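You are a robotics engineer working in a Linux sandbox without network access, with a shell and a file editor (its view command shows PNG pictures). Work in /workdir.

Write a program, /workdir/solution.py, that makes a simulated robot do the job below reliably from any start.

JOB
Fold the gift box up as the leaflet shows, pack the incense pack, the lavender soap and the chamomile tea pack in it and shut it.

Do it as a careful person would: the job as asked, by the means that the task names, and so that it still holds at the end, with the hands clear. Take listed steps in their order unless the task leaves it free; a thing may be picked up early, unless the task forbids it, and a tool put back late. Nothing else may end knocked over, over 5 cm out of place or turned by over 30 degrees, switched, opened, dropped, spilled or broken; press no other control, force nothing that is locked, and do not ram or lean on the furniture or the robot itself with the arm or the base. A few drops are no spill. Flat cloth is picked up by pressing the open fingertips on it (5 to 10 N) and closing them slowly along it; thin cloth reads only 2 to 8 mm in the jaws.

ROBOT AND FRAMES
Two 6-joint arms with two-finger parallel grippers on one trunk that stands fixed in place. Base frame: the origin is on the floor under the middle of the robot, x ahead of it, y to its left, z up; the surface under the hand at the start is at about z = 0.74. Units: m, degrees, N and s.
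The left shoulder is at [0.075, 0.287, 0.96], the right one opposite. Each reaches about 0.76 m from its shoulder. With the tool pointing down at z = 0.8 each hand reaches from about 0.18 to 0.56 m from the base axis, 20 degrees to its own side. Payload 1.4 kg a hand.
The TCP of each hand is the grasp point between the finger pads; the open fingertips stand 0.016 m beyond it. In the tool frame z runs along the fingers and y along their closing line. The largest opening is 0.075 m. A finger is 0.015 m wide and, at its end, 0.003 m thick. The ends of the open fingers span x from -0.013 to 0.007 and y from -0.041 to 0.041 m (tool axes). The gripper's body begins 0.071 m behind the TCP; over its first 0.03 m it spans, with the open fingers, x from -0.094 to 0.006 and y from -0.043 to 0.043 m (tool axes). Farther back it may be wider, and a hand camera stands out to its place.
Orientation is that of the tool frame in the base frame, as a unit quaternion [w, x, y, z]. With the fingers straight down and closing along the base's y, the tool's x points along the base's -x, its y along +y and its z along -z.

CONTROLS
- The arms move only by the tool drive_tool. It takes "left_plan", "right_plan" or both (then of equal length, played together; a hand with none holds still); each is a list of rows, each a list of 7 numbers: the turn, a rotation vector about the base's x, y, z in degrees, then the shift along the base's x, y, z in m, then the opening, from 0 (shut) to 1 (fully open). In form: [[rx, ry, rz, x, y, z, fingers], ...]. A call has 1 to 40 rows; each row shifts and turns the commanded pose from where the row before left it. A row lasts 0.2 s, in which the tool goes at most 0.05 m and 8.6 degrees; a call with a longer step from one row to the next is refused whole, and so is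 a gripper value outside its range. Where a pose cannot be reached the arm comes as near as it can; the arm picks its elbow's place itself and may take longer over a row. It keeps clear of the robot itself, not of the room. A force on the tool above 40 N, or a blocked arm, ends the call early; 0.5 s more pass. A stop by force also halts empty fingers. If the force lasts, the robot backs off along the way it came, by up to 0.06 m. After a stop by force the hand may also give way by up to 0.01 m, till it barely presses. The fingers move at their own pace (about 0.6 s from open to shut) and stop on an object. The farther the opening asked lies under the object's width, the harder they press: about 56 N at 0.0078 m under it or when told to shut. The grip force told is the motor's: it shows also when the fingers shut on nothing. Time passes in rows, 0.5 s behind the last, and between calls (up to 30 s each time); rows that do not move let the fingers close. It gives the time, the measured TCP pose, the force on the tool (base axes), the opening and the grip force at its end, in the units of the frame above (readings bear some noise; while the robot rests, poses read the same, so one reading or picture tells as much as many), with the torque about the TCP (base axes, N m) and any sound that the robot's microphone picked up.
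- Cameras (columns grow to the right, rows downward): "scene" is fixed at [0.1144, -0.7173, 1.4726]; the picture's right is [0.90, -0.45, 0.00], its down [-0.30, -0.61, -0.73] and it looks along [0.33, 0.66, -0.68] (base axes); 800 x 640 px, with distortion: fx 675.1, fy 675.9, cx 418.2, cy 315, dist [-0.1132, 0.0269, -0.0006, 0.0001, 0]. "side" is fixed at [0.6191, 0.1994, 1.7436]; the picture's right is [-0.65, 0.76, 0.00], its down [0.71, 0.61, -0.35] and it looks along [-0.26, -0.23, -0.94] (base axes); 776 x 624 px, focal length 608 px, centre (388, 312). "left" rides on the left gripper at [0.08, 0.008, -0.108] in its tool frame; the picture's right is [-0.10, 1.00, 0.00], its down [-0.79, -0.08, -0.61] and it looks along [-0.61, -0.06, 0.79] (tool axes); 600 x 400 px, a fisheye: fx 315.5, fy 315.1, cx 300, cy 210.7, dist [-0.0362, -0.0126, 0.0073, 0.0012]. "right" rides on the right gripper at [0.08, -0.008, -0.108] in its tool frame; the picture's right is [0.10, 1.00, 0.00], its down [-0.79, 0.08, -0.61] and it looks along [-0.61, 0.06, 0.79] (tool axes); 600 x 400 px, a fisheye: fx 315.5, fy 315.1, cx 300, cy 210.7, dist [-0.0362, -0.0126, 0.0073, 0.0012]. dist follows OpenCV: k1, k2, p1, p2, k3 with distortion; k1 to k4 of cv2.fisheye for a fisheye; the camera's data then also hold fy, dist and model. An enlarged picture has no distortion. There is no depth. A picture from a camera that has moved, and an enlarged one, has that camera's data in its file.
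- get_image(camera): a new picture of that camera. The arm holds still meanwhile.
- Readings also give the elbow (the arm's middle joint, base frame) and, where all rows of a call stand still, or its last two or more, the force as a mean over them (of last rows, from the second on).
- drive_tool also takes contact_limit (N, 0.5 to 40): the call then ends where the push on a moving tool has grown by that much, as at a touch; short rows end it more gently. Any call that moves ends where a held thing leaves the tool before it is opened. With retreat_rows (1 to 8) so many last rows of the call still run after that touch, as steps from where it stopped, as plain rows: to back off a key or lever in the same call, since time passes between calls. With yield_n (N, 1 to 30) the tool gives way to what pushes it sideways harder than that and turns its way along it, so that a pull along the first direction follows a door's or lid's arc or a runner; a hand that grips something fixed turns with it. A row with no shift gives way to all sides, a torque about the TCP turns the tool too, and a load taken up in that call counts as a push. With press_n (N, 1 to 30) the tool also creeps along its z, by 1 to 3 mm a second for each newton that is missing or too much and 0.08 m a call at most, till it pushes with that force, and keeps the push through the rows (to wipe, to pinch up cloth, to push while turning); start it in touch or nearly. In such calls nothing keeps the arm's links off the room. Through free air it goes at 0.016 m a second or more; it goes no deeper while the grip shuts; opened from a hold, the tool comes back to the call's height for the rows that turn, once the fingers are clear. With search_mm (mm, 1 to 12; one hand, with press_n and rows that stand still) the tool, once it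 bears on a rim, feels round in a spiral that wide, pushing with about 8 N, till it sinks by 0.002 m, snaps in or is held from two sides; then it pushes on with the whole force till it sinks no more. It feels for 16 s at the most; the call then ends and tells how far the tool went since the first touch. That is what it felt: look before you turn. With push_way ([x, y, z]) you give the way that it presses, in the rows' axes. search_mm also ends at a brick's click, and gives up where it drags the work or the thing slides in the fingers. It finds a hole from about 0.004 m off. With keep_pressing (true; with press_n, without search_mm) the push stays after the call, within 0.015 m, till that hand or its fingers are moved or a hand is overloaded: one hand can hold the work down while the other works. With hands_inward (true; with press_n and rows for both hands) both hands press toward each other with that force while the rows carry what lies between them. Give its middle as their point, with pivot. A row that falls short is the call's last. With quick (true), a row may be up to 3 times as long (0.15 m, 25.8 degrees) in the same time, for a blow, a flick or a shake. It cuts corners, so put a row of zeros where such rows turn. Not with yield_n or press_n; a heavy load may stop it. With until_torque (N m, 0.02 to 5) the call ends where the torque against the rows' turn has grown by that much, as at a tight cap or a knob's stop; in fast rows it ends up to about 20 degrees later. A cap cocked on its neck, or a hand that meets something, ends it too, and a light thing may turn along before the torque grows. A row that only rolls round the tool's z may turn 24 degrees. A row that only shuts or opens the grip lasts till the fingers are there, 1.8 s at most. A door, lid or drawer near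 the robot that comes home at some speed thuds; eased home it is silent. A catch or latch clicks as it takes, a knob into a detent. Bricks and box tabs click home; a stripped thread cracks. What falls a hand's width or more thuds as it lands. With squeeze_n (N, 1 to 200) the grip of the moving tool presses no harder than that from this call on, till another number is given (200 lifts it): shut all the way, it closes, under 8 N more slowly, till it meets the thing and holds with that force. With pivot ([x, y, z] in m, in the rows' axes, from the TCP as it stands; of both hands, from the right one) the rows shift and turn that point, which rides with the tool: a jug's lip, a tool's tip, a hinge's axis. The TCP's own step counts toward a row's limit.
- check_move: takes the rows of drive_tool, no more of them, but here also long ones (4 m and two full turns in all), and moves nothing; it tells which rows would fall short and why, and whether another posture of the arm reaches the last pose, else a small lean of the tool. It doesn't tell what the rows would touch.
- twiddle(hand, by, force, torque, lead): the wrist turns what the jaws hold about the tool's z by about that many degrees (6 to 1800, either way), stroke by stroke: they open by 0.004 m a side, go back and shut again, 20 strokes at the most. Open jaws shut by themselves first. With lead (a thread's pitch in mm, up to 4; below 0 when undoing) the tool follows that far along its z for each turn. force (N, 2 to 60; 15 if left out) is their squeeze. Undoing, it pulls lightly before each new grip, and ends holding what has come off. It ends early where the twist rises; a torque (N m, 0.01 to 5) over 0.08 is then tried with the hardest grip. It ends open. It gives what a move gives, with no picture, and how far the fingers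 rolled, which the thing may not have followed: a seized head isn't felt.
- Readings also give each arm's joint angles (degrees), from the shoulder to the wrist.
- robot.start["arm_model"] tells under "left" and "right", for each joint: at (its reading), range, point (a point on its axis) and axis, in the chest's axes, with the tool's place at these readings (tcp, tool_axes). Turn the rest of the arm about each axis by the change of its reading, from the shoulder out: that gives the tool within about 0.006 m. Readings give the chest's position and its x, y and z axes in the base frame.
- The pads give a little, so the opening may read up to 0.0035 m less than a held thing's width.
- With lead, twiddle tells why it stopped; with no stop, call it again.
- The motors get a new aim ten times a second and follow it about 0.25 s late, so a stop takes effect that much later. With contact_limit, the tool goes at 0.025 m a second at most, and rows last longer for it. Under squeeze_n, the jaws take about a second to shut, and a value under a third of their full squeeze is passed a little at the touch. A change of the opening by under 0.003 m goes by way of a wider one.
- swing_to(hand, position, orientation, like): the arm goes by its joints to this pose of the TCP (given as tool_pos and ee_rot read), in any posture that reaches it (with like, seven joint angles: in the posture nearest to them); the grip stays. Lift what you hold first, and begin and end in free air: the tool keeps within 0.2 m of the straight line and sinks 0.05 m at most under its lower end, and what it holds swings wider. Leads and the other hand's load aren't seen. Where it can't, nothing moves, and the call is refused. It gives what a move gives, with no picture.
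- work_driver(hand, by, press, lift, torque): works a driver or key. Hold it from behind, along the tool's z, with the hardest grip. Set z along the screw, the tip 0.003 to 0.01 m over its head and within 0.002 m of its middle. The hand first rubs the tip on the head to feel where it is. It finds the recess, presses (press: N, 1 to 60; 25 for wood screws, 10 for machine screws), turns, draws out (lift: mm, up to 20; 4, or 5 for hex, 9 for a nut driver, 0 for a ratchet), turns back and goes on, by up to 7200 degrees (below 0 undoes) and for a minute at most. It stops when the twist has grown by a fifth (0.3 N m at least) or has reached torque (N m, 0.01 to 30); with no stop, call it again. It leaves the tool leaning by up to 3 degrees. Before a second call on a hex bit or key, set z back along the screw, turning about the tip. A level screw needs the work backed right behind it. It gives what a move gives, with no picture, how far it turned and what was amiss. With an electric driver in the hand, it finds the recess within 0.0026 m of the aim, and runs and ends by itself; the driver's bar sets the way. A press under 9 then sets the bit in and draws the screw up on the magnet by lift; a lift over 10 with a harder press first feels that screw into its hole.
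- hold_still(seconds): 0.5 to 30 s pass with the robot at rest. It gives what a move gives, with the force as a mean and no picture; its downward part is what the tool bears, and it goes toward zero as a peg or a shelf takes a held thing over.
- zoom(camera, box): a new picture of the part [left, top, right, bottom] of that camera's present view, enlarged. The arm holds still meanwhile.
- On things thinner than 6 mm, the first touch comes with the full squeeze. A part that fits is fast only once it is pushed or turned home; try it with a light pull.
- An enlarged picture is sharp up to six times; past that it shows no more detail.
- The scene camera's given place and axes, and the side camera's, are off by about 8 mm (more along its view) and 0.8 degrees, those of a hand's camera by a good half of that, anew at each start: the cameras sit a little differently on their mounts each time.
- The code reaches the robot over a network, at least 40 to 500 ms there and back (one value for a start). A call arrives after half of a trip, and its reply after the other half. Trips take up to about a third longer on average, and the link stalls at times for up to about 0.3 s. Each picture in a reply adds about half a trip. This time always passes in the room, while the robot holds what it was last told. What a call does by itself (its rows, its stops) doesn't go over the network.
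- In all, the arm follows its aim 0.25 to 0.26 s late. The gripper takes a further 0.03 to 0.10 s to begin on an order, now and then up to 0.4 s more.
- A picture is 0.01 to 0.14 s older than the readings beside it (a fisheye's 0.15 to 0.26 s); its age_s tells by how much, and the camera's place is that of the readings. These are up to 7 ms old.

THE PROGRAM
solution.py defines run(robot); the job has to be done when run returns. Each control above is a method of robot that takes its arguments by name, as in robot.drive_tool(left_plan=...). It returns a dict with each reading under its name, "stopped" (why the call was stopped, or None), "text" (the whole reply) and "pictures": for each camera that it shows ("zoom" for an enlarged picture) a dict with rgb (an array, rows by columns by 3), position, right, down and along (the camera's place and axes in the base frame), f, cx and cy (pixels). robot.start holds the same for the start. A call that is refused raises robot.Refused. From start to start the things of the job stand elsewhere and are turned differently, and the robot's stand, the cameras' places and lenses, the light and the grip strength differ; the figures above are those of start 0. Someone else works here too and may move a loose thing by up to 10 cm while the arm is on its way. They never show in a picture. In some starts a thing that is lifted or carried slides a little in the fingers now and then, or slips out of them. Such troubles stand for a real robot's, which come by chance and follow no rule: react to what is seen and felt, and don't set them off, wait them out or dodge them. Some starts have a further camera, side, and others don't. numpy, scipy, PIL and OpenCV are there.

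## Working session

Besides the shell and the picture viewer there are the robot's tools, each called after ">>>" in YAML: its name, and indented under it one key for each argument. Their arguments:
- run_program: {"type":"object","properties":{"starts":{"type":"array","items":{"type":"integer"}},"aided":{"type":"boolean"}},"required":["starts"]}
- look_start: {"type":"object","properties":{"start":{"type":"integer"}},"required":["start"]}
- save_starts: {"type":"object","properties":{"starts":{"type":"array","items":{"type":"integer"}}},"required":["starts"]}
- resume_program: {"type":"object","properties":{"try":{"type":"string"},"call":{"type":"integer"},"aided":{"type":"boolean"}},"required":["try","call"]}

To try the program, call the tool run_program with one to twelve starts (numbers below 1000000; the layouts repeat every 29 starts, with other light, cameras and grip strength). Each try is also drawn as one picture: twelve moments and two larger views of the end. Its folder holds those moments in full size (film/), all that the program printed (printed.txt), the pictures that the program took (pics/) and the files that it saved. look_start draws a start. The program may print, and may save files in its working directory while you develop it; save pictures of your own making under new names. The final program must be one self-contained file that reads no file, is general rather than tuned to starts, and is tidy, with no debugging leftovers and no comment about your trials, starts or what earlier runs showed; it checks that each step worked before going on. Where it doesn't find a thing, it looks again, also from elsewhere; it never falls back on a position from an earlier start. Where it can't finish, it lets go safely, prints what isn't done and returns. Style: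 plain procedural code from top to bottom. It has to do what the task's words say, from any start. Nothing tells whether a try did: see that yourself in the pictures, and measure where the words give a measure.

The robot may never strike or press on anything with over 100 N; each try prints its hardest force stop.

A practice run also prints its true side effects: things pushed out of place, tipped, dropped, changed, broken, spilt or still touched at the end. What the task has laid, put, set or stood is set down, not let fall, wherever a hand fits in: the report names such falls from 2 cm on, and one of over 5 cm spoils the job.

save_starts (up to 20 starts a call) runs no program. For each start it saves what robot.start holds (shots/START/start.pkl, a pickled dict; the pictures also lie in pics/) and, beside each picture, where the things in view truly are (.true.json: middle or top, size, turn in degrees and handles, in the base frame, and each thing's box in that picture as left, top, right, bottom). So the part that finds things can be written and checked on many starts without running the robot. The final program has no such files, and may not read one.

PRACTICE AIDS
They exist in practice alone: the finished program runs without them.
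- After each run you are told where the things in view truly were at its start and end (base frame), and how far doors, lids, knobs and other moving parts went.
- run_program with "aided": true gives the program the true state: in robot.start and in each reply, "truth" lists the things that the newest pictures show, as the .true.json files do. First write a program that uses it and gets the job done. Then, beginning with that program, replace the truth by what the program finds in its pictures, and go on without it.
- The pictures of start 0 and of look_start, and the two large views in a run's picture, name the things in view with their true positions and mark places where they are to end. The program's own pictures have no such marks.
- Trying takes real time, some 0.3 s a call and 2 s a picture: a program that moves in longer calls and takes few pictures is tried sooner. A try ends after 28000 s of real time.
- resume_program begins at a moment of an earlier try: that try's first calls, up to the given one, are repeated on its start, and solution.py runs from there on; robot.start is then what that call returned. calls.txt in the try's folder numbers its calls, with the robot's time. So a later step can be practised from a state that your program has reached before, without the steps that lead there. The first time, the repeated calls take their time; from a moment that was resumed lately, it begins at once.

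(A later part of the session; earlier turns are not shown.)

View /workdir/v/packed.jpg

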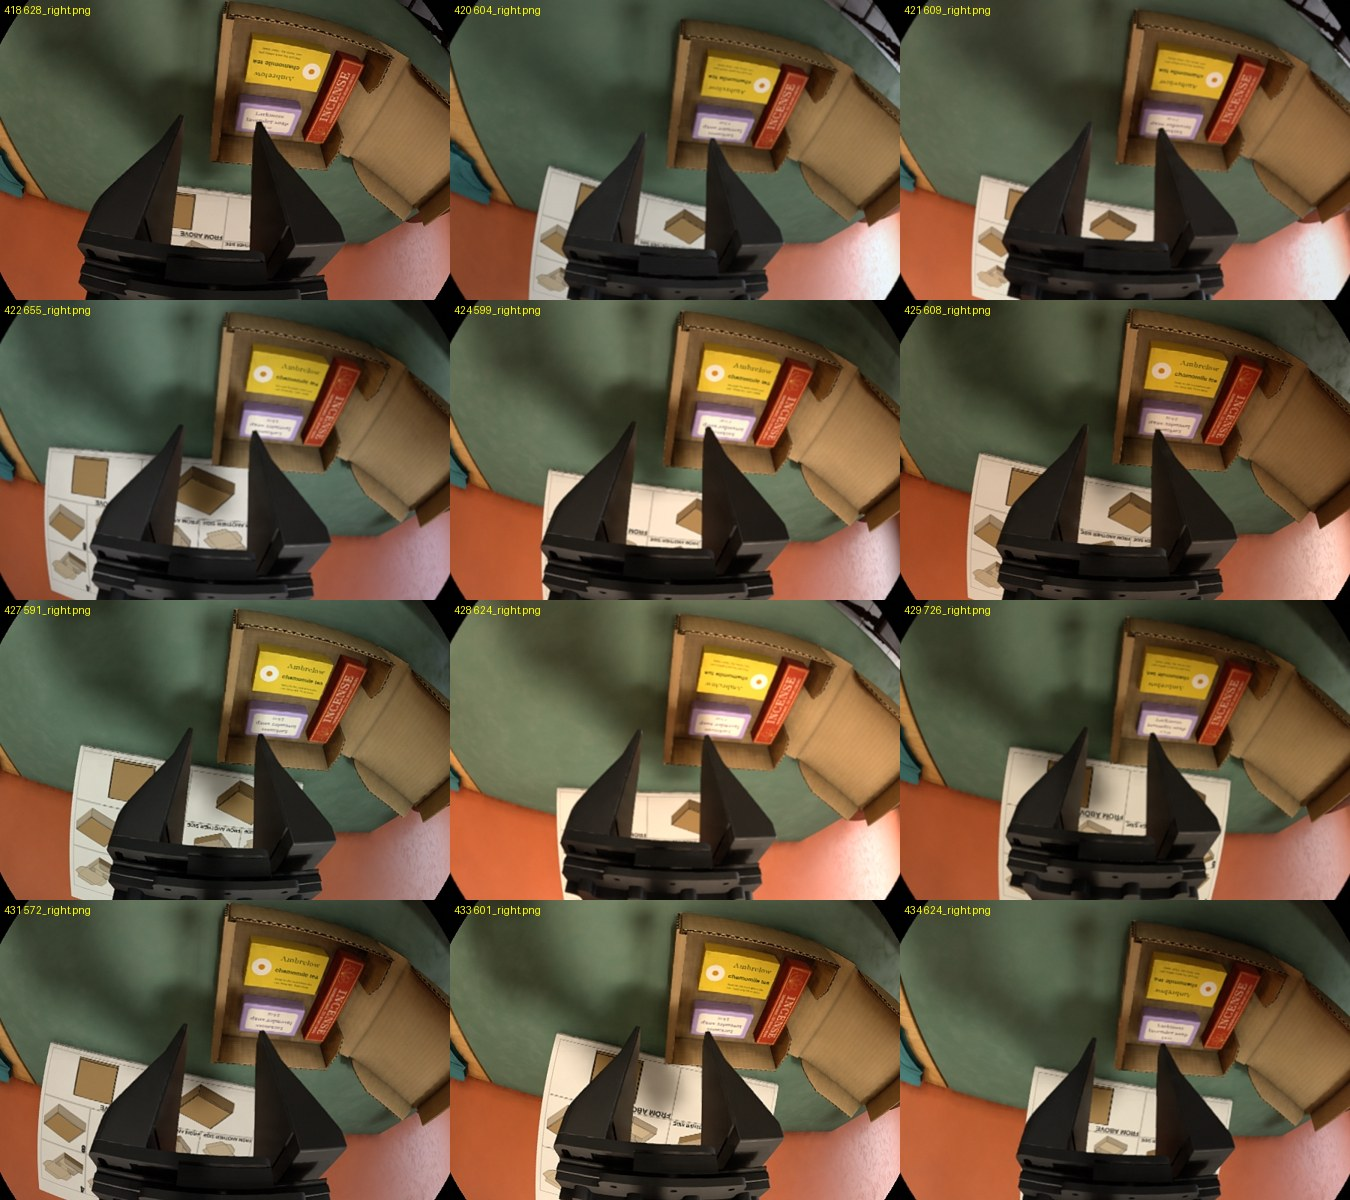

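View /workdir/v/shut.jpg

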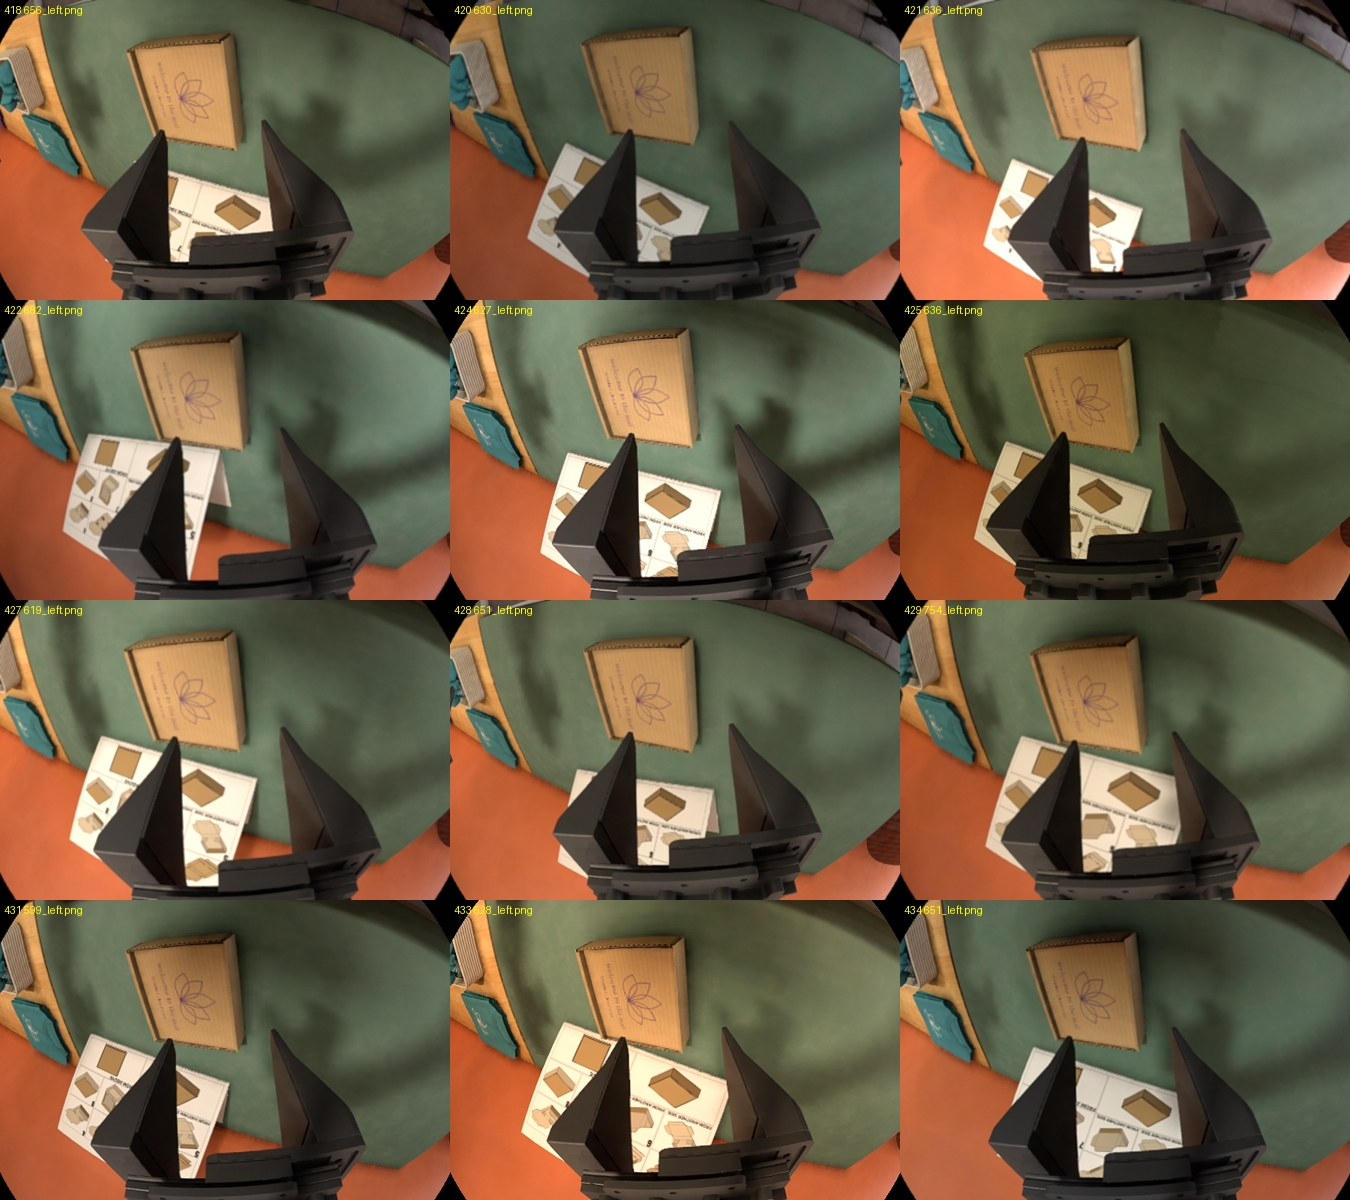

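```bash
cd /workdir && sed -n '/^def let_go/,/^def run/p' solution.py; sed -n '760,800p' solution.py; sed -n '/^def fold_side/,/^def /p' solution.py; grep -n "^def " solution.py | sed -n '60,140p'
```

```text
def let_go():
    """Opens the fingers, draws them off whatever they touch and takes both hands up out of the way."""
    for hand, arm in arms.items():
        arm.error = NO_ERROR
        if arm.command.grip < 30 and arm.read.grip > 1:
            jaws(hand, min(arm.read.grip + 16, 75))
    for hand in sorted(SIDE, key=lambda hand: -arms[hand].read.p[2]):
        here = to_base(measured(hand))._replace(grip=arms[hand].command.grip)
        with suppress(Mishap):
            go(hand, to_box(off_stand(hand, backed(here, 60 if here.p[2] < HIGH - 20 else 0), 15)), speed=15)
        travel(hand, rest_pose(hand))
    for arm in arms.values():
        if norm(arm.read.p - arm.command.p) > 8:
            # The robot has reset its command while the hand was pressing on something.
            arm.command = arm.read._replace(grip=arm.command.grip)


# ---------------------------------------------------------------- keeping track of the box

def look(hand, free=None, slack=(8, 3), moved=False, guesses=(), least=20):
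    """Measures the box, and the creases in `free`, with this hand's camera. What differs from the expected is put down
    to the arm's error or, if the box may have `moved`, to the box. `guesses` are other states it may be in.
    `slack` is the expected error of its place and turn; at `least` so many points of its edges must agree."""
    arm = arms[hand]
    view, places = picture(hand), [(box.origin, box.axes)]
    if arm.command.grip > 0 or arm.read.grip < 1:
        # At a stop the robot resets its command, not quite to the pose that it reports. A free hand shows where it lies.
        arm.command = shifted(arm.command, 0.4 * (arm.read.p - arm.command.p))
    if slack == ANYWHERE:
        places += likely_places([view], box.angles, *places[0], range(-100, 101, 25), range(-100, 101, 25), range(-24, 25, 12))
    fit = fit_box(view, places, [box.angles] + [{**box.angles, **guess} for guess in guesses], free or {}, slack)
    if fit.count < 70:
        around = [(box.origin + box.axes @ [x, y, 0], box.axes) for x, y in product((-20, 0, 20), repeat=2) if x or y]
        other = fit_box(view, around, [box.angles, fit.angles] if guesses else [box.angles], free or {}, slack)
        if other.count > 1.2 * fit.count + 10:
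            fit = other
    check(fit.count >= least and fit.bare < 0.3, 'the box is not as it was thought to be')
    box.angles = fit.angles
    R = fit.axes @ arm.mount[1].T
    p = fit.eye - R @ arm.mount[0]
    hand_at = calibrated(hand, arm.read)
    if moved:
        box.axes = turn(turn_of(hand_at.R @ R.T)[2] * Z)
        box.origin = np.r_[(hand_at.p - box.axes @ p)[:2], TABLE]
    arm.error = (box.origin + box.axes @ p - hand_at.p, box.axes @ R @ hand_at.R.T)


def survey():
    """Four pictures of the table from high up, from other places at each attempt."""
    views, aside = [], (0, 40, -40, 70)[link.attempt % 4]
    for arm in arms.values():
        arm.error = NO_ERROR
    for x, y, outward, pitch in ((360, 290, -60, 8), (320, 240, 25, 0)):
        move(**{hand: [to_box(Pose(np.array([x, s * (y + aside), HIGH]), aim(180 + s * outward, pitch), 0))]
                for hand, s in SIDE.items()}, spin=8, linger=3)
        views += [picture(hand) for hand in SIDE]
    move(**{hand: [rest_pose(hand)] for hand in SIDE})
    return views


def find_box(views, yaws, spread, guesses=({},)):
    """Searches the whole table for the box, turned by one of these angles give or take `spread`, in one of these states."""
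    free = {'back': 12, 'lid': 8} if box.angles['back'] > 10 else {}
    fits = []
    for yaw, guess in product(yaws, guesses):
        angles = {**box.angles, **guess}
        for place in likely_places(views, angles, TABLE * Z, turn(yaw * Z), range(220, 550, 40), range(-280, 281, 40),
                                   range(-spread, spread + 1, 15)):
            state = fit_silhouette(views, *place, angles, free, (30, 10))[1:]
            fits.append((sum(fit_box(view, [state[:2]], state[2:], {}, (25, 5)).score for view in views), *state[:2], angles))
    score, box.origin, box.axes, box.angles = max(fits, key=lambda fit: fit[0])
    check(score > 80, 'the box is not to be seen')


# ---------------------------------------------------------------- getting hold of the blank

# Where the box lies (x, y, turn) while its sides and its ears are folded.
SIDE_PLACES = {1: (341, -91, 15), -1: (385, -92, -4)}
EAR_PLACE = (381, -105, 11)


def place_box(x, y, yaw):
    """Moves the box frame, so that a hand which holds the box takes it along with its next move."""
    box.origin, box.axes = np.array([x, y, TABLE], float), turn(yaw * Z)


def flat_spot(hand, y, limits, shift=np.zeros(3), twist=0):
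    """The pose (box frame) in which this hand touches the blank at this Y, where the arm will be most at ease once the
    blank has been shifted and twisted by so much."""
    x = np.clip(345 - (box.origin + box.axes @ (turn(twist * Z) @ (y * Y) + shift))[0], *limits)
    return tip_at([x, y, 0], box.axes.T @ aim(180 - 30 * SIDE[hand], -8))


def over_blank(hand, height, shift=(0, 0), yaw=150, pitch=-8):
    """A pose (box frame) above this hand's half of the blank, shifted ahead and outward."""
    spot = to_base(flat_spot(hand, 160 if hand == 'left' else -45, (-55, 20)))
    place = tip_of(spot) + [shift[0], shift[1] * SIDE[hand], height]
    return to_box(off_stand(hand, within_reach(hand, tip_at(place, aim(yaw * SIDE[hand], pitch), 75)), 10))


def before_card(hand):
    """A pose (box frame) low over the blank, in which the camera sees card behind both fingertips."""
    def margin(pose):
        eye = pose.p + pose.R @ arms[hand].mount[0]
        rays = pose.p + np.array([(x, y, z) for x, z in ((0, 16), (-20, 3)) for y in (-38, 38)]) @ pose.R.T - eye
        x, y, _ = (eye - rays * eye[2] / rays[:, 2:]).T
        return min(125 - abs(x).max(), 195 - abs(y - 65).max(), 22 + 8 * link.attempt)
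    return max((over_blank(hand, 45, shift) for shift in product((0, -30, 30), (0, -40, -80, -120, -160, 40))), key=margin)


def sight_blank(hand, pose):
    """If enough of the blank shows from this pose: the hand, its pose as read, and its pose in the box frame as seen."""
    go(hand, pose, linger=3)
    try:
        look(hand, slack=ANYWHERE, moved=True, least=50)
    except Mishap:
        return []
    return [(hand, arms[hand].read, measured(hand))]


def fit_offsets(sightings):
    """Fits the arms' offsets, and the blank's place, so that the poses read agree with the poses seen."""
    def misses(x):
        place_box(*x[:3])
        arms['left'].offsets, arms['right'].offsets = x[3:].reshape(2, 9)
        poses = [(calibrated(hand, read), read, to_base(seen)) for hand, read, seen in sightings]
        return np.array([(pose.p - seen.p, 3 * turn_of(pose.R @ seen.R.T), (pose.p - read.p) / 30) for pose, read, seen in poses])
    sigma = np.tile([1.5, 1.5, 1.5, 5, 5, 5, 30, 30, 30], 2)
    start = np.r_[box.origin[:2], heading(box.axes[:, 0]), np.zeros(18)]
    x = least_squares(lambda x: np.r_[misses(x).ravel(), x[3:] / sigma], start).x
    check(norm(misses(x)[:, :2]).max() < 7, 'the blank has moved meanwhile')


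def calibrate():
    """Measures over the flat blank how the cameras sit on the hands, and how the arms lie off their readings."""
    sightings = []
    for hand, arm in arms.items():
        travel(hand, over_blank(hand, 90))
        look(hand, slack=ANYWHERE, moved=True)
        go(hand, before_card(hand), linger=3)
        arm.mount = calibrate_mount(picture(hand), arm.mount, arm.read.grip)
        for place in ((90, (-30, -30)), (110, (80, -40), 105, -15), (90, (0, 130)), (200, (-10, 50), 180, 5)):
            sightings += sight_blank(hand, over_blank(hand, *place))
        check(sum(sighting[0] == hand for sighting in sightings) > 1, 'too little of the blank shows')
        travel(hand, rest_pose(hand))
    sightings += sight_blank('left', over_blank('left', 130, (60, 60), 120))
    travel('left', rest_pose('left'))
    fit_offsets(sightings)


def find_blank():
    """Finds the blank, calibrates the arms over it, and finds the things to pack."""
    for arm in arms.values():
        arm.offsets = np.zeros(9)
    find_box(survey(), (0, 180), 60)
    if box.axes[0, 0] < 0:
        take_stock(-link.mirror)
        find_box(survey(), (0,), 60)
    calibrate()
    find_items(survey())


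# Points on the blank's edge behind which a finger can hook (also at the opposite X), and the way in which it then pushes.
HOOKS = {'left': (((77, 303, 0), -X), ((127.5, 230, 0), -X), ((0, 324, 0), -Y), ((108, 269, 0), (-0.35, -0.94, 0))),
         'right': (((88, -165, 0), -X), ((0, -183.3, 0), Y))}


def hooked_way(hand, shift, twist):
    """The first and last pose of a finger that pushes this hand's end of the blank by an edge, if there is one. The
    finger trails behind the hand, or it would dig into the cloth."""
    hooks = HOOKS[hand] if hand == 'left' or box.angles['front'] < 5 else ()
    for lean, (point, push), s, turned in product((20, 32, 8), hooks, (1, -1), (0, 45, -45, 90, -90)):
        point, push = np.multiply([point, push], [s, 1, 1])
        step = turn(twist * Z) @ point + shift - point
        R = turn(lean * np.cross(Z, push)) @ aim(heading(push) + turned)
        way = tip_at(point - 16 * push, R), tip_at(point + step - 4 * push, R)
        if step @ push > max(4, 0.75 * norm(step), norm(shift) / 3 + abs(twist)) and all(at_ease(hand, to_base(p)) for p in way):
            return way


def pressed_way(hand, shift, twist):
    """The same for a finger that presses on the card, and slips on it a good deal."""
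    for y in (300, 260, 215, 160) if hand == 'left' else (-160, -105, -45) if box.angles['front'] < 5 else (-45,):
        spot = flat_spot(hand, y, (-60, 70) if box.angles['side+'] < 10 else (-15, 15), shift, twist)
        step = turn(twist * Z) @ spot.p + shift - spot.p
        way = spot, shifted(spot, step + min(14, 2 * norm(step)) * unit(step))
        if all(at_ease(hand, to_base(pose)) for pose in way):
            break
    return way


def drag_stroke(shift, twist, by_edge):
    ways = {hand: way for hand in SIDE if by_edge and (way := hooked_way(hand, shift, twist))}
    ways = ways or {hand: pressed_way(hand, shift, twist) for hand in SIDE}
    move(**{hand: [shifted(start, 80 * Z), shifted(start, 12 * Z)] for hand, (start, _) in ways.items()}, spin=8)
    for stage, speed in ((0, 8), (1, 10)):
        move(**{hand: [shifted(way[stage], -(1 + sink(hand, way[stage].p, 4)) * Z)] for hand, way in ways.items()}, speed=speed)
    lags = {hand: (tip_of(end) - tip_of(measured(hand))) * [1, 1, 0] for hand, (_, end) in ways.items()}
    move(**{hand: [shifted(commanded(hand), 0.8 * lag)] for hand, lag in lags.items()}, speed=6)
    box.origin, box.axes = box.origin + box.axes @ shift, box.axes @ turn(twist * Z)
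    move(**{hand: [shifted(measured(hand), up * Z, 0) for up in (5, 80)] for hand in ways}, speed=15)


def drag_box(x, y, yaw, near, judge='right'):
    """Slides the blank to this place with both hands, stroke by stroke, till the `judge` hand finds it near enough.
    After a stroke that has gained little, the fingers try the other way: on the card instead of at its edge, or back."""
    def still_to_go():
        return box.axes.T @ ([x, y, TABLE] - box.origin), turn_of(turn(yaw * Z) @ box.axes.T)[2]

    def miss():
        return max(norm(still_to_go()[0]), abs(still_to_go()[1]) / 0.4)
    if miss() < near and not link.attempt:
        return
    by_edge, before = True, np.inf
    for stroke in range(12):
        for hand in sorted(SIDE, key=lambda hand: hand != judge):
            lookout = shifted(flat_spot(hand, 185 if hand == 'left' else -115, (-40, 15)), 95 * Z)
            (go if stroke else travel)(hand, lookout)
            look(hand, slack=ANYWHERE if hand == judge else (15, 4), moved=hand == judge)
            if miss() < 9 + 1.5 * stroke:
                return
        shift, twist = still_to_go()
        share = 1 / max(1, norm(shift) / 80, abs(twist) / 18)
        rest = norm(shift) + 3 * abs(twist)
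        by_edge, before = by_edge == (rest < max(0.85 * before, before - 15)), rest
        drag_stroke(share * shift, share * twist, by_edge)
    raise Mishap('the blank does not slide to its place')


def holder_axes(hand):
    return aim(180, -15, -25 * SIDE[hand])


def bear_down(hand, force):
    """Makes a hand that touches something press on it with about this force."""
    for _ in range(2):
        lack = min(28, sink(hand, measured(hand).p, force)) - (measured(hand).p - commanded(hand).p)[2]
        if lack > 2:
            nudge(hand, -lack * Z, speed=6)


def hold_down(hand, x, y, force):
    go(hand, tip_at([x, y, 70], holder_axes(hand)), tip_at([x, y, 12], holder_axes(hand)), speed=25)
    go(hand, tip_at([x, y, 4 - min(28, sink(hand, [x, y, 0], force))], holder_axes(hand)), speed=8)
    bear_down(hand, force)


def lift_off(hand):
    go(hand, *(Pose(measured(hand).p + up * Z, holder_axes(hand), 0) for up in (5, 80)), speed=15)


def check_card(hand, complaint):
    check(1 < arms[hand].read.grip < 5, complaint)


def pinch_card(hand, name):
    jaws(hand, 0)
    check_card(hand, f'the fingers missed the panel {name}')


def overbend(hand, name, poses, seconds, kept, **pace):
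    """Card keeps about 0.6 of the angle at which it is held for some seconds, so every crease is overbent. The angle
    that it will have `kept` is noted pose by pose, in case the panel slides out of the fingers on the way."""
    for pose, angle in zip(poses, np.linspace(box.angles[name], 0.85 * kept, len(poses))):
        go(hand, pose, linger=0, **pace)
        check_card(hand, f'the panel {name} slid out of the fingers')
        box.angles[name] = angle
    wait(seconds)
    box.angles[name] = kept
    check_card(hand, f'the panel {name} slid out of the fingers')


# ---------------------------------------------------------------- leaflet, step 2: the sides

def pinch_ear(s):
    """The flat blank's only handle: the right hand grips a front ear from edge to edge, one finger in the cut beside it."""
    def pose(dx, dy, height):
        return tip_at([s * (92.9 + dx), -139.2 + dy, height], aim(90 - 5 * s), 43, -s)

    def touch(dx, dy):
        """Sets the fingers down, and gives the height at which the arm reads the inner one."""
        settle('right', pose(dx, dy, clear + 3.5), 0.7)
        look('right', slack=(4, 2), least=35)
        settle('right', pose(dx, dy, clear), 0.5)
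        nudge('right', -(clear + depth) * Z, speed=4, linger=2)
        read = arms['right'].read
        return (tip_of(read) - s * 21.5 * read.R[:, 1])[2]
    go('right', pose(0, 0, 60), pose(5, -8, 24), linger=2)
    look('right', slack=(12, 4), moved=True)
    clear, depth = 4.5 + box.angles[named('side', s)] / 8, 1 + sink('right', pose(0, 0, 0).p, 3)
    table = touch(4, -13)
    for dx, dy in ((0, 1.3), (0, 0), (-1, -0.7), (1, -0.7), (0, -1.5), (-2, -1.2), (2, -1.2)):
        nudge('right', (clear + depth + 6.5) * Z, speed=6)
< truncated lines 294-921 >
... = [joint_angles(hand, shifted(end, 45 * Z)) for end in (grasp, pose)]
    way = [tool_pose(hand, angles) for angles in np.linspace(*ends, 10)]
    go(hand, *(to_box(shifted(p, max(0, grasp.p[2] + 45 - p.p[2]) * Z)) for p in way), speed=20, spin=6)
    put_down(hand, to_box(shifted(pose, 0, 0)))
    look_at_item(hand, name)
    return norm(items[name].centre - centre) < 30


def park(name):
    """Puts a thing aside if it lies where the box is to be folded, or where no hand can grip it squarely."""
    check(items[name], 'it is not to be seen')
    parked = False
    for _ in range(3):
        if best_grasp(name, card=OPEN_BOX)[0] < 1 and (parked or in_the_way(name, items[name].centre, items[name].yaw) < 8):
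            return
        hand, grasp = pick_up(name)
        parked = put_aside(hand, name, grasp)
        travel(hand, rest_pose(hand))


def inside_box(name):
    return (abs((items[name].centre - box.origin) @ box.axes)[:2] < (90, 85)).all()


def lies_well(name):
    rim = ((cuboid(ITEMS[name], items[name].centre, items[name].yaw) - box.origin) @ box.axes)[:, :2]
    return (rim > ROOM[name][0]).all() and (rim < ROOM[name][1]).all()


def placed(name, grasp):
    """The two poses (box frame) in which a hand that has this grasp (base frame) sets the thing down at its place."""
    x, y, direction = PLACES[name]
    start = to_box(grasp)
    height = tip_of(start)[2] + (0 if inside_box(name) else CARD)
    twist = direction - heading(np.cross(start.R[:, 1], -Z))
    return [tip_at([x, y, height], turn((twist + flip) * Z) @ start.R) for flip in (0, 180)]


def headroom(pose, load, width, card):
    """How far a hand and the points of its load (tool frame) must be lifted from this pose to pass well over the card."""
    centres, radii = hand_balls(pose._replace(grip=width))
    offsets = card - np.vstack([centres, pose.p + load @ pose.R.T])[:, None]
    cap = (np.r_[radii, np.zeros(len(load))][:, None] + 30) ** 2 - norm(offsets[..., :2]) ** 2
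    return (offsets[..., 2] + np.sqrt(abs(cap)))[cap > 0].max(initial=42)


def way_in(hand, name, grasp):
    """The lowest way (box frame) that takes the held thing past the open lid, or else over it, to above its place.
    None if the arm can follow none, or if the hand leans too far to fit into the box."""
    def twist(pose):
        return (heading(pose.R[:, 0]) - heading(home - pose.p) + 180) % 360 - 180
    start, home = to_box(shifted(grasp, 0, 0)), (shoulder(hand) - box.origin) @ box.axes
    drawn_in = to_box(shifted(grasp, min(0, LEAFLET_X - 40 - grasp.p[0]) * X)).p
    load = (cuboid(ITEMS[name], items[name].centre, items[name].yaw) - grasp.p) @ grasp.R
    card = np.vstack(panel_rims(box.angles, [points_round(panel[3], 15) for panel in PANELS.values()]))
    ways = [(np.inf, None)]
    for end, lane, early in product(placed(name, grasp), ((), ((165, 280), (145, 110)), ((185, 280), (160, 110))), (1, 0.5, 2)):
        corners = np.array([start.p, drawn_in, *([x, min(y, drawn_in[1]), drawn_in[2]] for x, y in lane), end.p])
        legs = [np.linspace(a, b, int(norm(b - a) / 20) + 1, endpoint=False) for a, b in zip(corners, corners[1:])]
        points = np.vstack([*legs, end.p])
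        twists = np.interp(np.linspace(0, 1, len(points)) ** early, (0, 1), (twist(start), twist(end)))
        poses = [Pose(p, turn((heading(home - p) + t - heading(start.R[:, 0])) * Z) @ start.R, 0) for p, t in zip(points, twists)]
        lifts = maximum_filter1d([headroom(pose, load, ITEMS[name][1], card) for pose in poses], 3)
        way = [shifted(pose, lift * Z) for pose, lift in zip(poses, lifts)]
        if start.R[2, 2] < -0.88 and all(at_ease(hand, to_base(pose), 10) for pose in way):
            ways.append((lifts.sum() + abs(twists).mean() + abs(twists[-1]), way))
    return min(ways, key=lambda way: way[0])[1]


def carry_in(hand, name, grasp, way):
    """Carries the thing along this way and sets it down on the box's floor. If that fails, it is put back."""
    end = min(placed(name, grasp), key=lambda pose: norm(turn_of(pose.R @ way[-1].R.T)))
    way_back = [to_base(pose) for pose in way[::-1]]
    go(hand, *way, speed=22, spin=8)
    try:
        check(holds(hand, name), 'it slipped out of the fingers')
        look(hand, slack=ANYWHERE, moved=True)
        check(at_packing_place(45), 'the box has been moved')
        go(hand, shifted(end, 60 * Z))
        look(hand, slack=(6, 3), moved=True)
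        put_down(hand, end, leeway=9)
    except Mishap:
        if holds(hand, name):
            go(hand, *map(to_box, way_back), speed=22, spin=8)
            put_down(hand, to_box(shifted(grasp, 0, 0)))
        raise


def pack(name):
    check(items[name], 'it is not to be seen')
    inside = inside_box(name)
    if not at_packing_place(30):
        set_box_down()
    if inside:
        travel('left', tip_at([0, -10, 110], aim(120), 75))
        look('left', slack=ANYWHERE, moved=True)
        look_at_item('left', name)
        travel('left', rest_pose('left'))
        if lies_well(name):
            return
    for _ in range(3):
        hand, grasp = pick_up(name)
        way = way_in(hand, name, grasp)
        if way:
            break
        put_aside(hand, name, grasp)
    check(way, 'the arm finds no way to carry it into the box')
    carry_in(hand, name, grasp, way)
    jaws(hand, 75)
    look(hand, slack=(6, 3))
    look_at_item(hand, name)
    travel(hand, rest_pose(hand))
    check(lies_well(name), 'it does not lie well in the box')


# ---------------------------------------------------------------- the job

def start_afresh(step):
    """After a mishap: hands off, and a new look at the whole table."""
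    let_go()
    if step is not find_blank:
        views = survey()
        find_box(views, [heading(box.axes[:, 0])], 30, LID_STATES if step is shut_lid else ({},))
        if step in (park, pack):
            find_items(views)
        if step is not shut_lid:
            look_over_wall()
            travel('right', rest_pose('right'))


def carry_out(title, step, *arguments):
    """Tries a step a few times, and tells whether it worked."""
    for link.attempt in range(6):
        try:
            if link.attempt:
                start_afresh(step)
            step(*arguments)
            return True
        except Mishap as mishap:
            print(f'{title}: {mishap}')
    return False


def run(robot):
    middle = (start.p + end.p) / 2
    middle = within_reach(hand, Pose(middle, aim(heading(shoulder(hand) - middle)), goal.grip))
    way = between(start, middle, 27, 7.4) + between(middle, end, 27, 7.4)
    go(hand, to_box(start), *(to_box(off_stand(hand, pose)) for pose in way), goal, spin=8)


def rest_pose(hand):
    return to_box(Pose(np.array([290.0, 330 * SIDE[hand], HIGH]), aim(180), 75))


def let_go():
    """Opens the fingers, draws them off whatever they touch and takes both hands up out of the way."""
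    for hand, arm in arms.items():
        arm.error = NO_ERROR
        if arm.command.grip < 30 and arm.read.grip > 1:
            jaws(hand, min(arm.read.grip + 16, 75))
    for hand in sorted(SIDE, key=lambda hand: -arms[hand].read.p[2]):
        here = to_base(measured(hand))._replace(grip=arms[hand].command.grip)
        with suppress(Mishap):
            go(hand, to_box(off_stand(hand, backed(here, 60 if here.p[2] < HIGH - 20 else 0), 15)), speed=15)
        travel(hand, rest_pose(hand))
    for arm in arms.values():
        if norm(arm.read.p - arm.command.p) > 8:
            # The robot has reset its command while the hand was pressing on something.
            arm.command = arm.read._replace(grip=arm.command.grip)


# ---------------------------------------------------------------- keeping track of the box

def look(hand, free=None, slack=(8, 3), moved=False, guesses=(), least=20):
    """Measures the box, and the creases in `free`, with this hand's camera. What differs from the expected is put down
    to the arm's error or, if the box may have `moved`, to the box. `guesses` are other states it may be in.
    `slack` is the expected error of its place and turn; at `least` so many points of its edges must agree."""
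    arm = arms[hand]
    view, places = picture(hand), [(box.origin, box.axes)]
    if arm.command.grip > 0 or arm.read.grip < 1:
        # At a stop the robot resets its command, not quite to the pose that it reports. A free hand shows where it lies.
        arm.command = shifted(arm.command, 0.4 * (arm.read.p - arm.command.p))
    if slack == ANYWHERE:
        places += likely_places([view], box.angles, *places[0], range(-100, 101, 25), range(-100, 101, 25), range(-24, 25, 12))
    fit = fit_box(view, places, [box.angles] + [{**box.angles, **guess} for guess in guesses], free or {}, slack)
def fold_side(s):
    """The right hand raises the side a little by its ear. The left hand takes the side over and creases it."""
    name, other, ears = named('side', s), named('side', -s), (named('ear', s), named('rear', s))
    lean, raised, folding, end = (68, 52, (365, -100, 11), SIDE_PLACES[-1]) if s > 0 else (75, 50, (350, -100, 16), EAR_PLACE)
    ready = tip_at([10, 120, 130], aim(105, -20), 54)

    def astride(angle, radius):
        aside = 35 * s * np.sin(np.radians(lean - min(angle, lean))) / np.sin(np.radians(lean))
        return shifted(on_side(s, lean, radius, 44), aside * X)
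    if link.attempt:
        travel('left', ready)
        look('left', {name: 6, **dict.fromkeys(ears, 4)}, (12, 4), guesses=[{name: angle} for angle in (0, 25, 55, 85)])
        if box.angles[name] < 10:
            box.angles[name] = 0
    drag_box(*SIDE_PLACES[s], near=0 if s > 0 else 20, judge='left')
    go('left', ready)
    by_ear = box.angles[name] < 42
    if by_ear:
        go('right', tip_at([50 * s, -150, 110], aim(120), 60))
        pinch_ear(s)
        held, start = commanded('right'), box.angles[name]
        hinge = tip_of(held) - s * 21.5 * held.R[:, 1] + Z
        go('right', *(swung(held, hinge, -s * angle * Y) for angle in np.linspace(0, raised - start, 4)[1:]), spin=4)
        box.angles[name] = raised
        check(arms['right'].read.grip > 24, 'the ear slid out of the fingers')
    go('left', shifted(astride(box.angles[name], 62), [-20 * s, 10, 15]), astride(box.angles[name], 58), speed=25)
    look('left', {other: 2, name: 6}, (10, 4))
    angle = box.angles[name]
    check(angle > 40, 'the side did not rise')
    settle('left', astride(angle, 50), 2, rounds=1)
    nudge('left', astride(angle, 20).p - measured('left').p, speed=12)
    settle('left', astride(angle, 20), 2.5, rounds=2)
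    jaws('left', 0)
    if by_ear:
        jaws('right', 41)
        off = commanded('right')
        go('right', shifted(off, [0, -15, 18]), shifted(off, [0, -35, 25]), tip_at([100 * s, -190, 70], aim(90, 0, 30 * s), 50),
           tip_at([-60, -230, 110], aim(120), 60))
    check_card('left', 'the fingers missed the side')
    box.origin = box.origin + box.axes @ (astride(angle, 20).p - on_side(s, lean, 20).p)
    box.angles[name] = lean
    look('left', {name: 3}, (6, 3), moved=True)
    radius = np.clip(norm((tip_of(measured('left')) - [91.6 * s, 0, CARD / 2])[::2]), 14, 32)
    go('left', on_side(s, 90, radius, height=3), linger=0)
    place_box(*folding)
    press = -sink('left', 90 * s * X, 3)
    go('left', on_side(s, 90, radius, height=3), speed=12, spin=3)
    overbend('left', name, [on_side(s, angle, radius, height=press) for angle in np.linspace(90, 150, 7)], 10, 85, spin=5)
    box.angles.update(dict.fromkeys(ears, -13))
    go('left', *(on_side(s, angle, radius, height=press / 2) for angle in (134, 119, 103, 88)), on_side(s, 88, radius, height=3),
       spin=6, linger=0)
    place_box(*end)
    go('left', on_side(s, 88, radius, height=3), on_side(s, 88, radius, height=-1), speed=12, spin=3)
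    jaws('left', 40)
    go('left', on_side(s, 90, 75, 40), speed=12, spin=3)
    look('left', {other: 2, name: 5}, (12, 4), moved=True)
    check(box.angles[name] > 74, 'the side sprang back')


# ---------------------------------------------------------------- leaflet, step 3: the four ears

def on_ear(name, angle, away, grip=0, height=29, skew=0):
625:def shifted(pose, shift, grip=None):
629:def backed(pose, distance):
633:def swung(pose, point, vector):
638:def to_box(pose):
642:def to_base(pose):
646:def corrected(hand, pose):
652:def measured(hand):
656:def commanded(hand):
660:def sink(hand, point, force):
667:def between(a, b, speed=30, spin=7):
674:def row(a, b):
679:def drive(paths, jolts=0, **options):
707:def move(speed=30, spin=7, linger=1, jolts=0, **ways):
718:def go(hand, *poses, **pace):
722:def nudge(hand, shift, **pace):
726:def jaws(hand, opening, squeeze=200):
732:def settle(hand, pose, near, rounds=3):
742:def within_reach(hand, pose):
750:def off_stand(hand, pose, gap=0):
755:def travel(hand, goal):
766:def rest_pose(hand):
770:def let_go():
789:def look(hand, free=None, slack=(8, 3), moved=False, guesses=(), least=20):
817:def survey():
830:def find_box(views, yaws, spread, guesses=({},)):
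851:def place_box(x, y, yaw):
856:def flat_spot(hand, y, limits, shift=np.zeros(3), twist=0):
863:def over_blank(hand, height, shift=(0, 0), yaw=150, pitch=-8):
870:def before_card(hand):
880:def sight_blank(hand, pose):
890:def fit_offsets(sightings):
903:def calibrate():
920:def find_blank():
937:def hooked_way(hand, shift, twist):
950:def pressed_way(hand, shift, twist):
961:def drag_stroke(shift, twist, by_edge):
973:def drag_box(x, y, yaw, near, judge='right'):
999:def holder_axes(hand):
1003:def bear_down(hand, force):
1011:def hold_down(hand, x, y, force):
1017:def lift_off(hand):
1021:def check_card(hand, complaint):
1025:def pinch_card(hand, name):
1030:def overbend(hand, name, poses, seconds, kept, **pace):
1044:def pinch_ear(s):
1069:def on_side(s, angle, radius, grip=0, height=0):
1075:def fold_side(s):
1136:def on_ear(name, angle, away, grip=0, height=29, skew=0):
1144:def fold_ear(hand, name, away, skew, entry):
1158:def fold_ears():
1186:def look_over_wall(guesses=()):
1191:def look_at_front():
1196:def start_front_crease():
1213:def on_wall(height, grip, roll=0, inward=0):
1217:def push_inner_wall():
1231:def guide_inner_wall():
1241:def roll_front_wall():
1264:def stroke_inner_wall():
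1279:def seat_tabs():
1291:def fold_front_wall():
1313:def wall_grip(tilt=0):
1317:def holds_wall():
1321:def grip_wall(grip):
1328:def slide_box(x, y, yaw):
1334:def carry_box(x, y, yaw):
1348:def release_wall():
1354:def behind_lid(back, lid, y, gap=3):
1360:def lid_guesses(steps):
1364:def look_at_lid(steps=(-12, 12)):
1369:def get_behind_lid(y):
1375:def raise_back_wall():
1397:def astride_panel(name, point, direction, up, angles, grip=0):
1404:def lid_still_up():
1410:def fold_wing(s):
1433:def fold_flap():
1463:def at_packing_place(near):
1467:def set_box_down():
1482:def shoehorn(lean, grip, depth=11):
1488:def lid_is_shut():
1495:def shut_lid():
1544:def find_items(views):
```

```bash
cd /workdir && sed -n '95,216p' runs/086_start429/calls.txt | awk '{printf "%s:%s:%s  ", $1,$2,substr($4,1,1)} END{print ""}'; ls runs/086_start429/pics/*.png | xargs -n1 basename | sed -n '30,100p' | tr '\n' ' '; cat build.sh; cat fin/dev.py | head -80
```

```text
95:152.7:d  96:154.2:d  97:156.4:d  98:157.6:d  99:159.2:d  100:160.3:h  101:160.4:g  102:163.8:d  103:167.5:d  104:168.6:h  105:168.7:g  106:172.4:d  107:173.5:h  108:173.6:g  109:176.3:d  110:177.1:d  111:177.9:d  112:178.7:d  113:179.4:d  114:181.4:d  115:185.6:d  116:187.4:d  117:190.8:d  118:193.6:d  119:194.7:h  120:194.8:g  121:196.0:h  122:196.1:g  123:199.7:d  124:200.8:h  125:200.9:g  126:202.1:h  127:202.2:g  128:203.9:d  129:209.3:d  130:210.4:h  131:210.5:g  132:215.0:d  133:219.4:d  134:220.5:h  135:220.6:g  136:225.5:d  137:226.6:h  138:226.7:g  139:230.4:d  140:231.5:h  141:231.6:g  142:234.2:d  143:235.0:d  144:235.8:d  145:236.6:d  146:237.4:d  147:239.4:d  148:243.6:d  149:245.4:d  150:248.8:d  151:251.6:d  152:252.7:h  153:252.8:g  154:254.0:h  155:254.1:g  156:257.6:d  157:258.7:h  158:258.8:g  159:260.0:h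  160:260.1:g  161:262.0:d  162:267.3:d  163:268.4:h  164:268.5:g  165:273.1:d  166:277.5:d  167:278.6:h  168:278.7:g  169:283.6:d  170:284.7:h  171:284.8:g  172:288.5:d  173:289.6:h  174:289.7:g  175:292.4:d  176:293.2:d  177:294.0:d  178:294.8:d  179:295.6:d  180:297.6:d  181:301.8:d  182:303.6:d  183:307.0:d  184:309.8:d  185:310.9:h  186:310.9:g  187:312.2:h  188:312.2:g  189:315.8:d  190:316.9:h  191:316.9:g  192:318.2:h  193:318.3:g  194:320.0:d  195:325.3:d  196:326.4:h  197:326.5:g  198:331.0:d  199:335.4:d  200:336.5:h  201:336.6:g  202:341.5:d  203:342.6:h  204:342.6:g  205:346.3:d  206:347.4:h  207:347.5:g  208:350.2:d  209:351.0:d  210:351.8:d  211:352.6:d  212:353.4:d  213:355.4:d  214:359.6:d  215:361.4:d  216:364.8:d  
111_left.png 124_left.png 129_left.png 132_right.png 146_left.png 148_right.png 152_left.png 154_right.png 159_right.png 163_left.png 167_left.png 170_right.png 184_left.png 186_right.png 189_left.png 191_right.png 196_right.png 200_left.png 204_left.png 207_right.png 220_left.png 222_right.png 225_left.png 228_right.png 232_right.png 237_left.png 240_left.png 243_right.png 256_left.png 258_right.png 262_left.png 264_right.png 268_right.png 273_left.png 276_left.png 279_right.png 289_left.png 292_right.png 301_left.png 304_right.png 312_left.png 318_right.png 323_right.png 333_right.png 343_left.png 350_left.png 367_left.png 373_right.png 378_right.png 386_right.png 394_left.png 402_left.png 419_left.png 426_right.png 445_right.png 464_right.png 487_left.png 508_right.png 512_right.png 523_right.png 528_right.png 554_right.png 566_left.png 575_left.png 594_left.png 615_left.png 636_right.png 638_right.png 642_right.png 645_right.png 652_right.png #!/bin/bash
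cd /workdir
if [ "$1" = final ]; then cat fin/[1-6]*.py | grep -v '#D$' > solution.py; else cat fin/[1-6]*.py fin/dev.py $1 > solution.py; fi
python3 -m py_compile solution.py


# ---- dev only
import pickle
np.set_printoptions(suppress=True,precision=1,linewidth=200)
SH={'left side':'side-','right side':'side+','left front ear':'ear-','right front ear':'ear+','left back ear':'rear-','right back ear':'rear+','front wall':'front','wall top':'top','inner wall':'inner','back wall':'back','lid':'lid','left lid wing':'wing-','right lid wing':'wing+','lid flap':'flap'}
D=SimpleNamespace(log=[],true={},shown={},things={},views=[],n=0)
def _note(*a): D.log.append(f"{link.reply.get('time_s',0):.0f} "+' '.join(map(str,a)))
link.note=_note
def _v(v): return ','.join(str(int(round(x))) for x in v)
def _truth(r):
    for t in r.get('truth',[]):
        if 'now' in t and t['name'][9:] in SH:
            n=SH[t['name'][9:]]; D.true[n if link.mirror>0 else n.translate({43:45,45:43})]=t['now']
        elif 'yaw' in t: D.things[t['name']]=t
def _pose(n):
    t=D.things.get(n)
    if t: return np.array(t['centre'])*1000*[1,link.mirror,1],(t['yaw'] if link.mirror>0 else 180-t['yaw'])
def dev_box():
    t=_pose('gift box'); return f"est {_v([*box.origin[:2],heading(box.axes[:,0])])}"+(f" true {_v([*t[0][:2],t[1]])}" if t else '')
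def dev_called(r):
    _truth(r); D.n+=1
    if r.get('stopped'): _note('STOP',r['stopped'][:75])
    for l in r['text'].split('\n'):
        if not l.startswith(('stops so far','time_s','left_','right_','chest','left joints','right joints','stopped','picture','scene','taken','left:','right:')) and l.strip(): _note('>>',l[:5]+l[l.find('('):][:110] if 'reach' in l else l[:100])
def _changes():
    ch={k:v for k,v in D.true.items() if abs(v-D.shown.get(k,0))>1.5}; D.shown.update(ch); return ' '.join(f'{k}{v:.0f}' for k,v in ch.items())
def dev_state(tag,h):
    a=arms[h]; F=box.axes.T@reflection()@link.reply[real(h)+'_force']
    _note(tag,h[0],f"w{a.read.grip:.1f} tip {_v(tip_of(measured(h)))} e {_v(measured(h).p-commanded(h).p)} F {_v(F)} |",_changes())
def dev_view(h,v): D.views.append(dict(h=h,t=link.reply.get('time_s',0),view={k:(np.clip(x,0,255).astype(np.uint8) if k=='rgb' else x) for k,x in vars(v).items() if k not in('colours','evidence','hidden')},mount=arms[h].mount,width=arms[h].read.grip,origin=box.origin,axes=box.axes,angles=dict(box.angles),true=dict(D.true),read=tuple(arms[h].read),pose=_pose('gift box'),q=link.reply[real(h)+'_joint angles'],mirror=link.mirror))
def dev_fit(h,f,free,slack,guesses):
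    D.views[-1].update(fit={**vars(f),'angles':dict(f.angles)},free=free,slack=slack,guesses=guesses); R=f.axes@arms[h].mount[1].T; m=measured(h)
    _note(f"look#{len(D.views)-1} {h[0]} n{f.count} b{f.bare:.2f} d {_v(f.eye-R@arms[h].mount[0]-m.p)} t {_v(turn_of(R@m.R.T))} lag {_v(getattr(D,'lag',[0]))}",*[f"{n}{f.angles[n]:.0f}({D.true.get(n,0):.0f})" for n in free or {}],dev_box())
def dev_item(tag,n):
    i=items[n]; t=_pose(n)
    _note(f'item#{len(D.views)-1}',tag,n[:7],i and f"q{i.quality:.2f} at {_v([*i.centre,i.yaw])} inbox {_v(box.axes.T@(i.centre-box.origin))}",i and t and f"err {_v([*(i.centre-t[0]),(i.yaw-t[1]+90)%180-90])}")
_run=run
def run(robot):
    link.mirror=1; link.reply=robot.start; _truth(robot.start)
    try: _run(robot)
    finally:
        _note('END',D.n,'calls',{k:round(v) for k,v in D.true.items()}); open('log.txt','w').write('\n'.join(D.log)+'\n'); pickle.dump(D.views,open('views.pkl','wb'))
```

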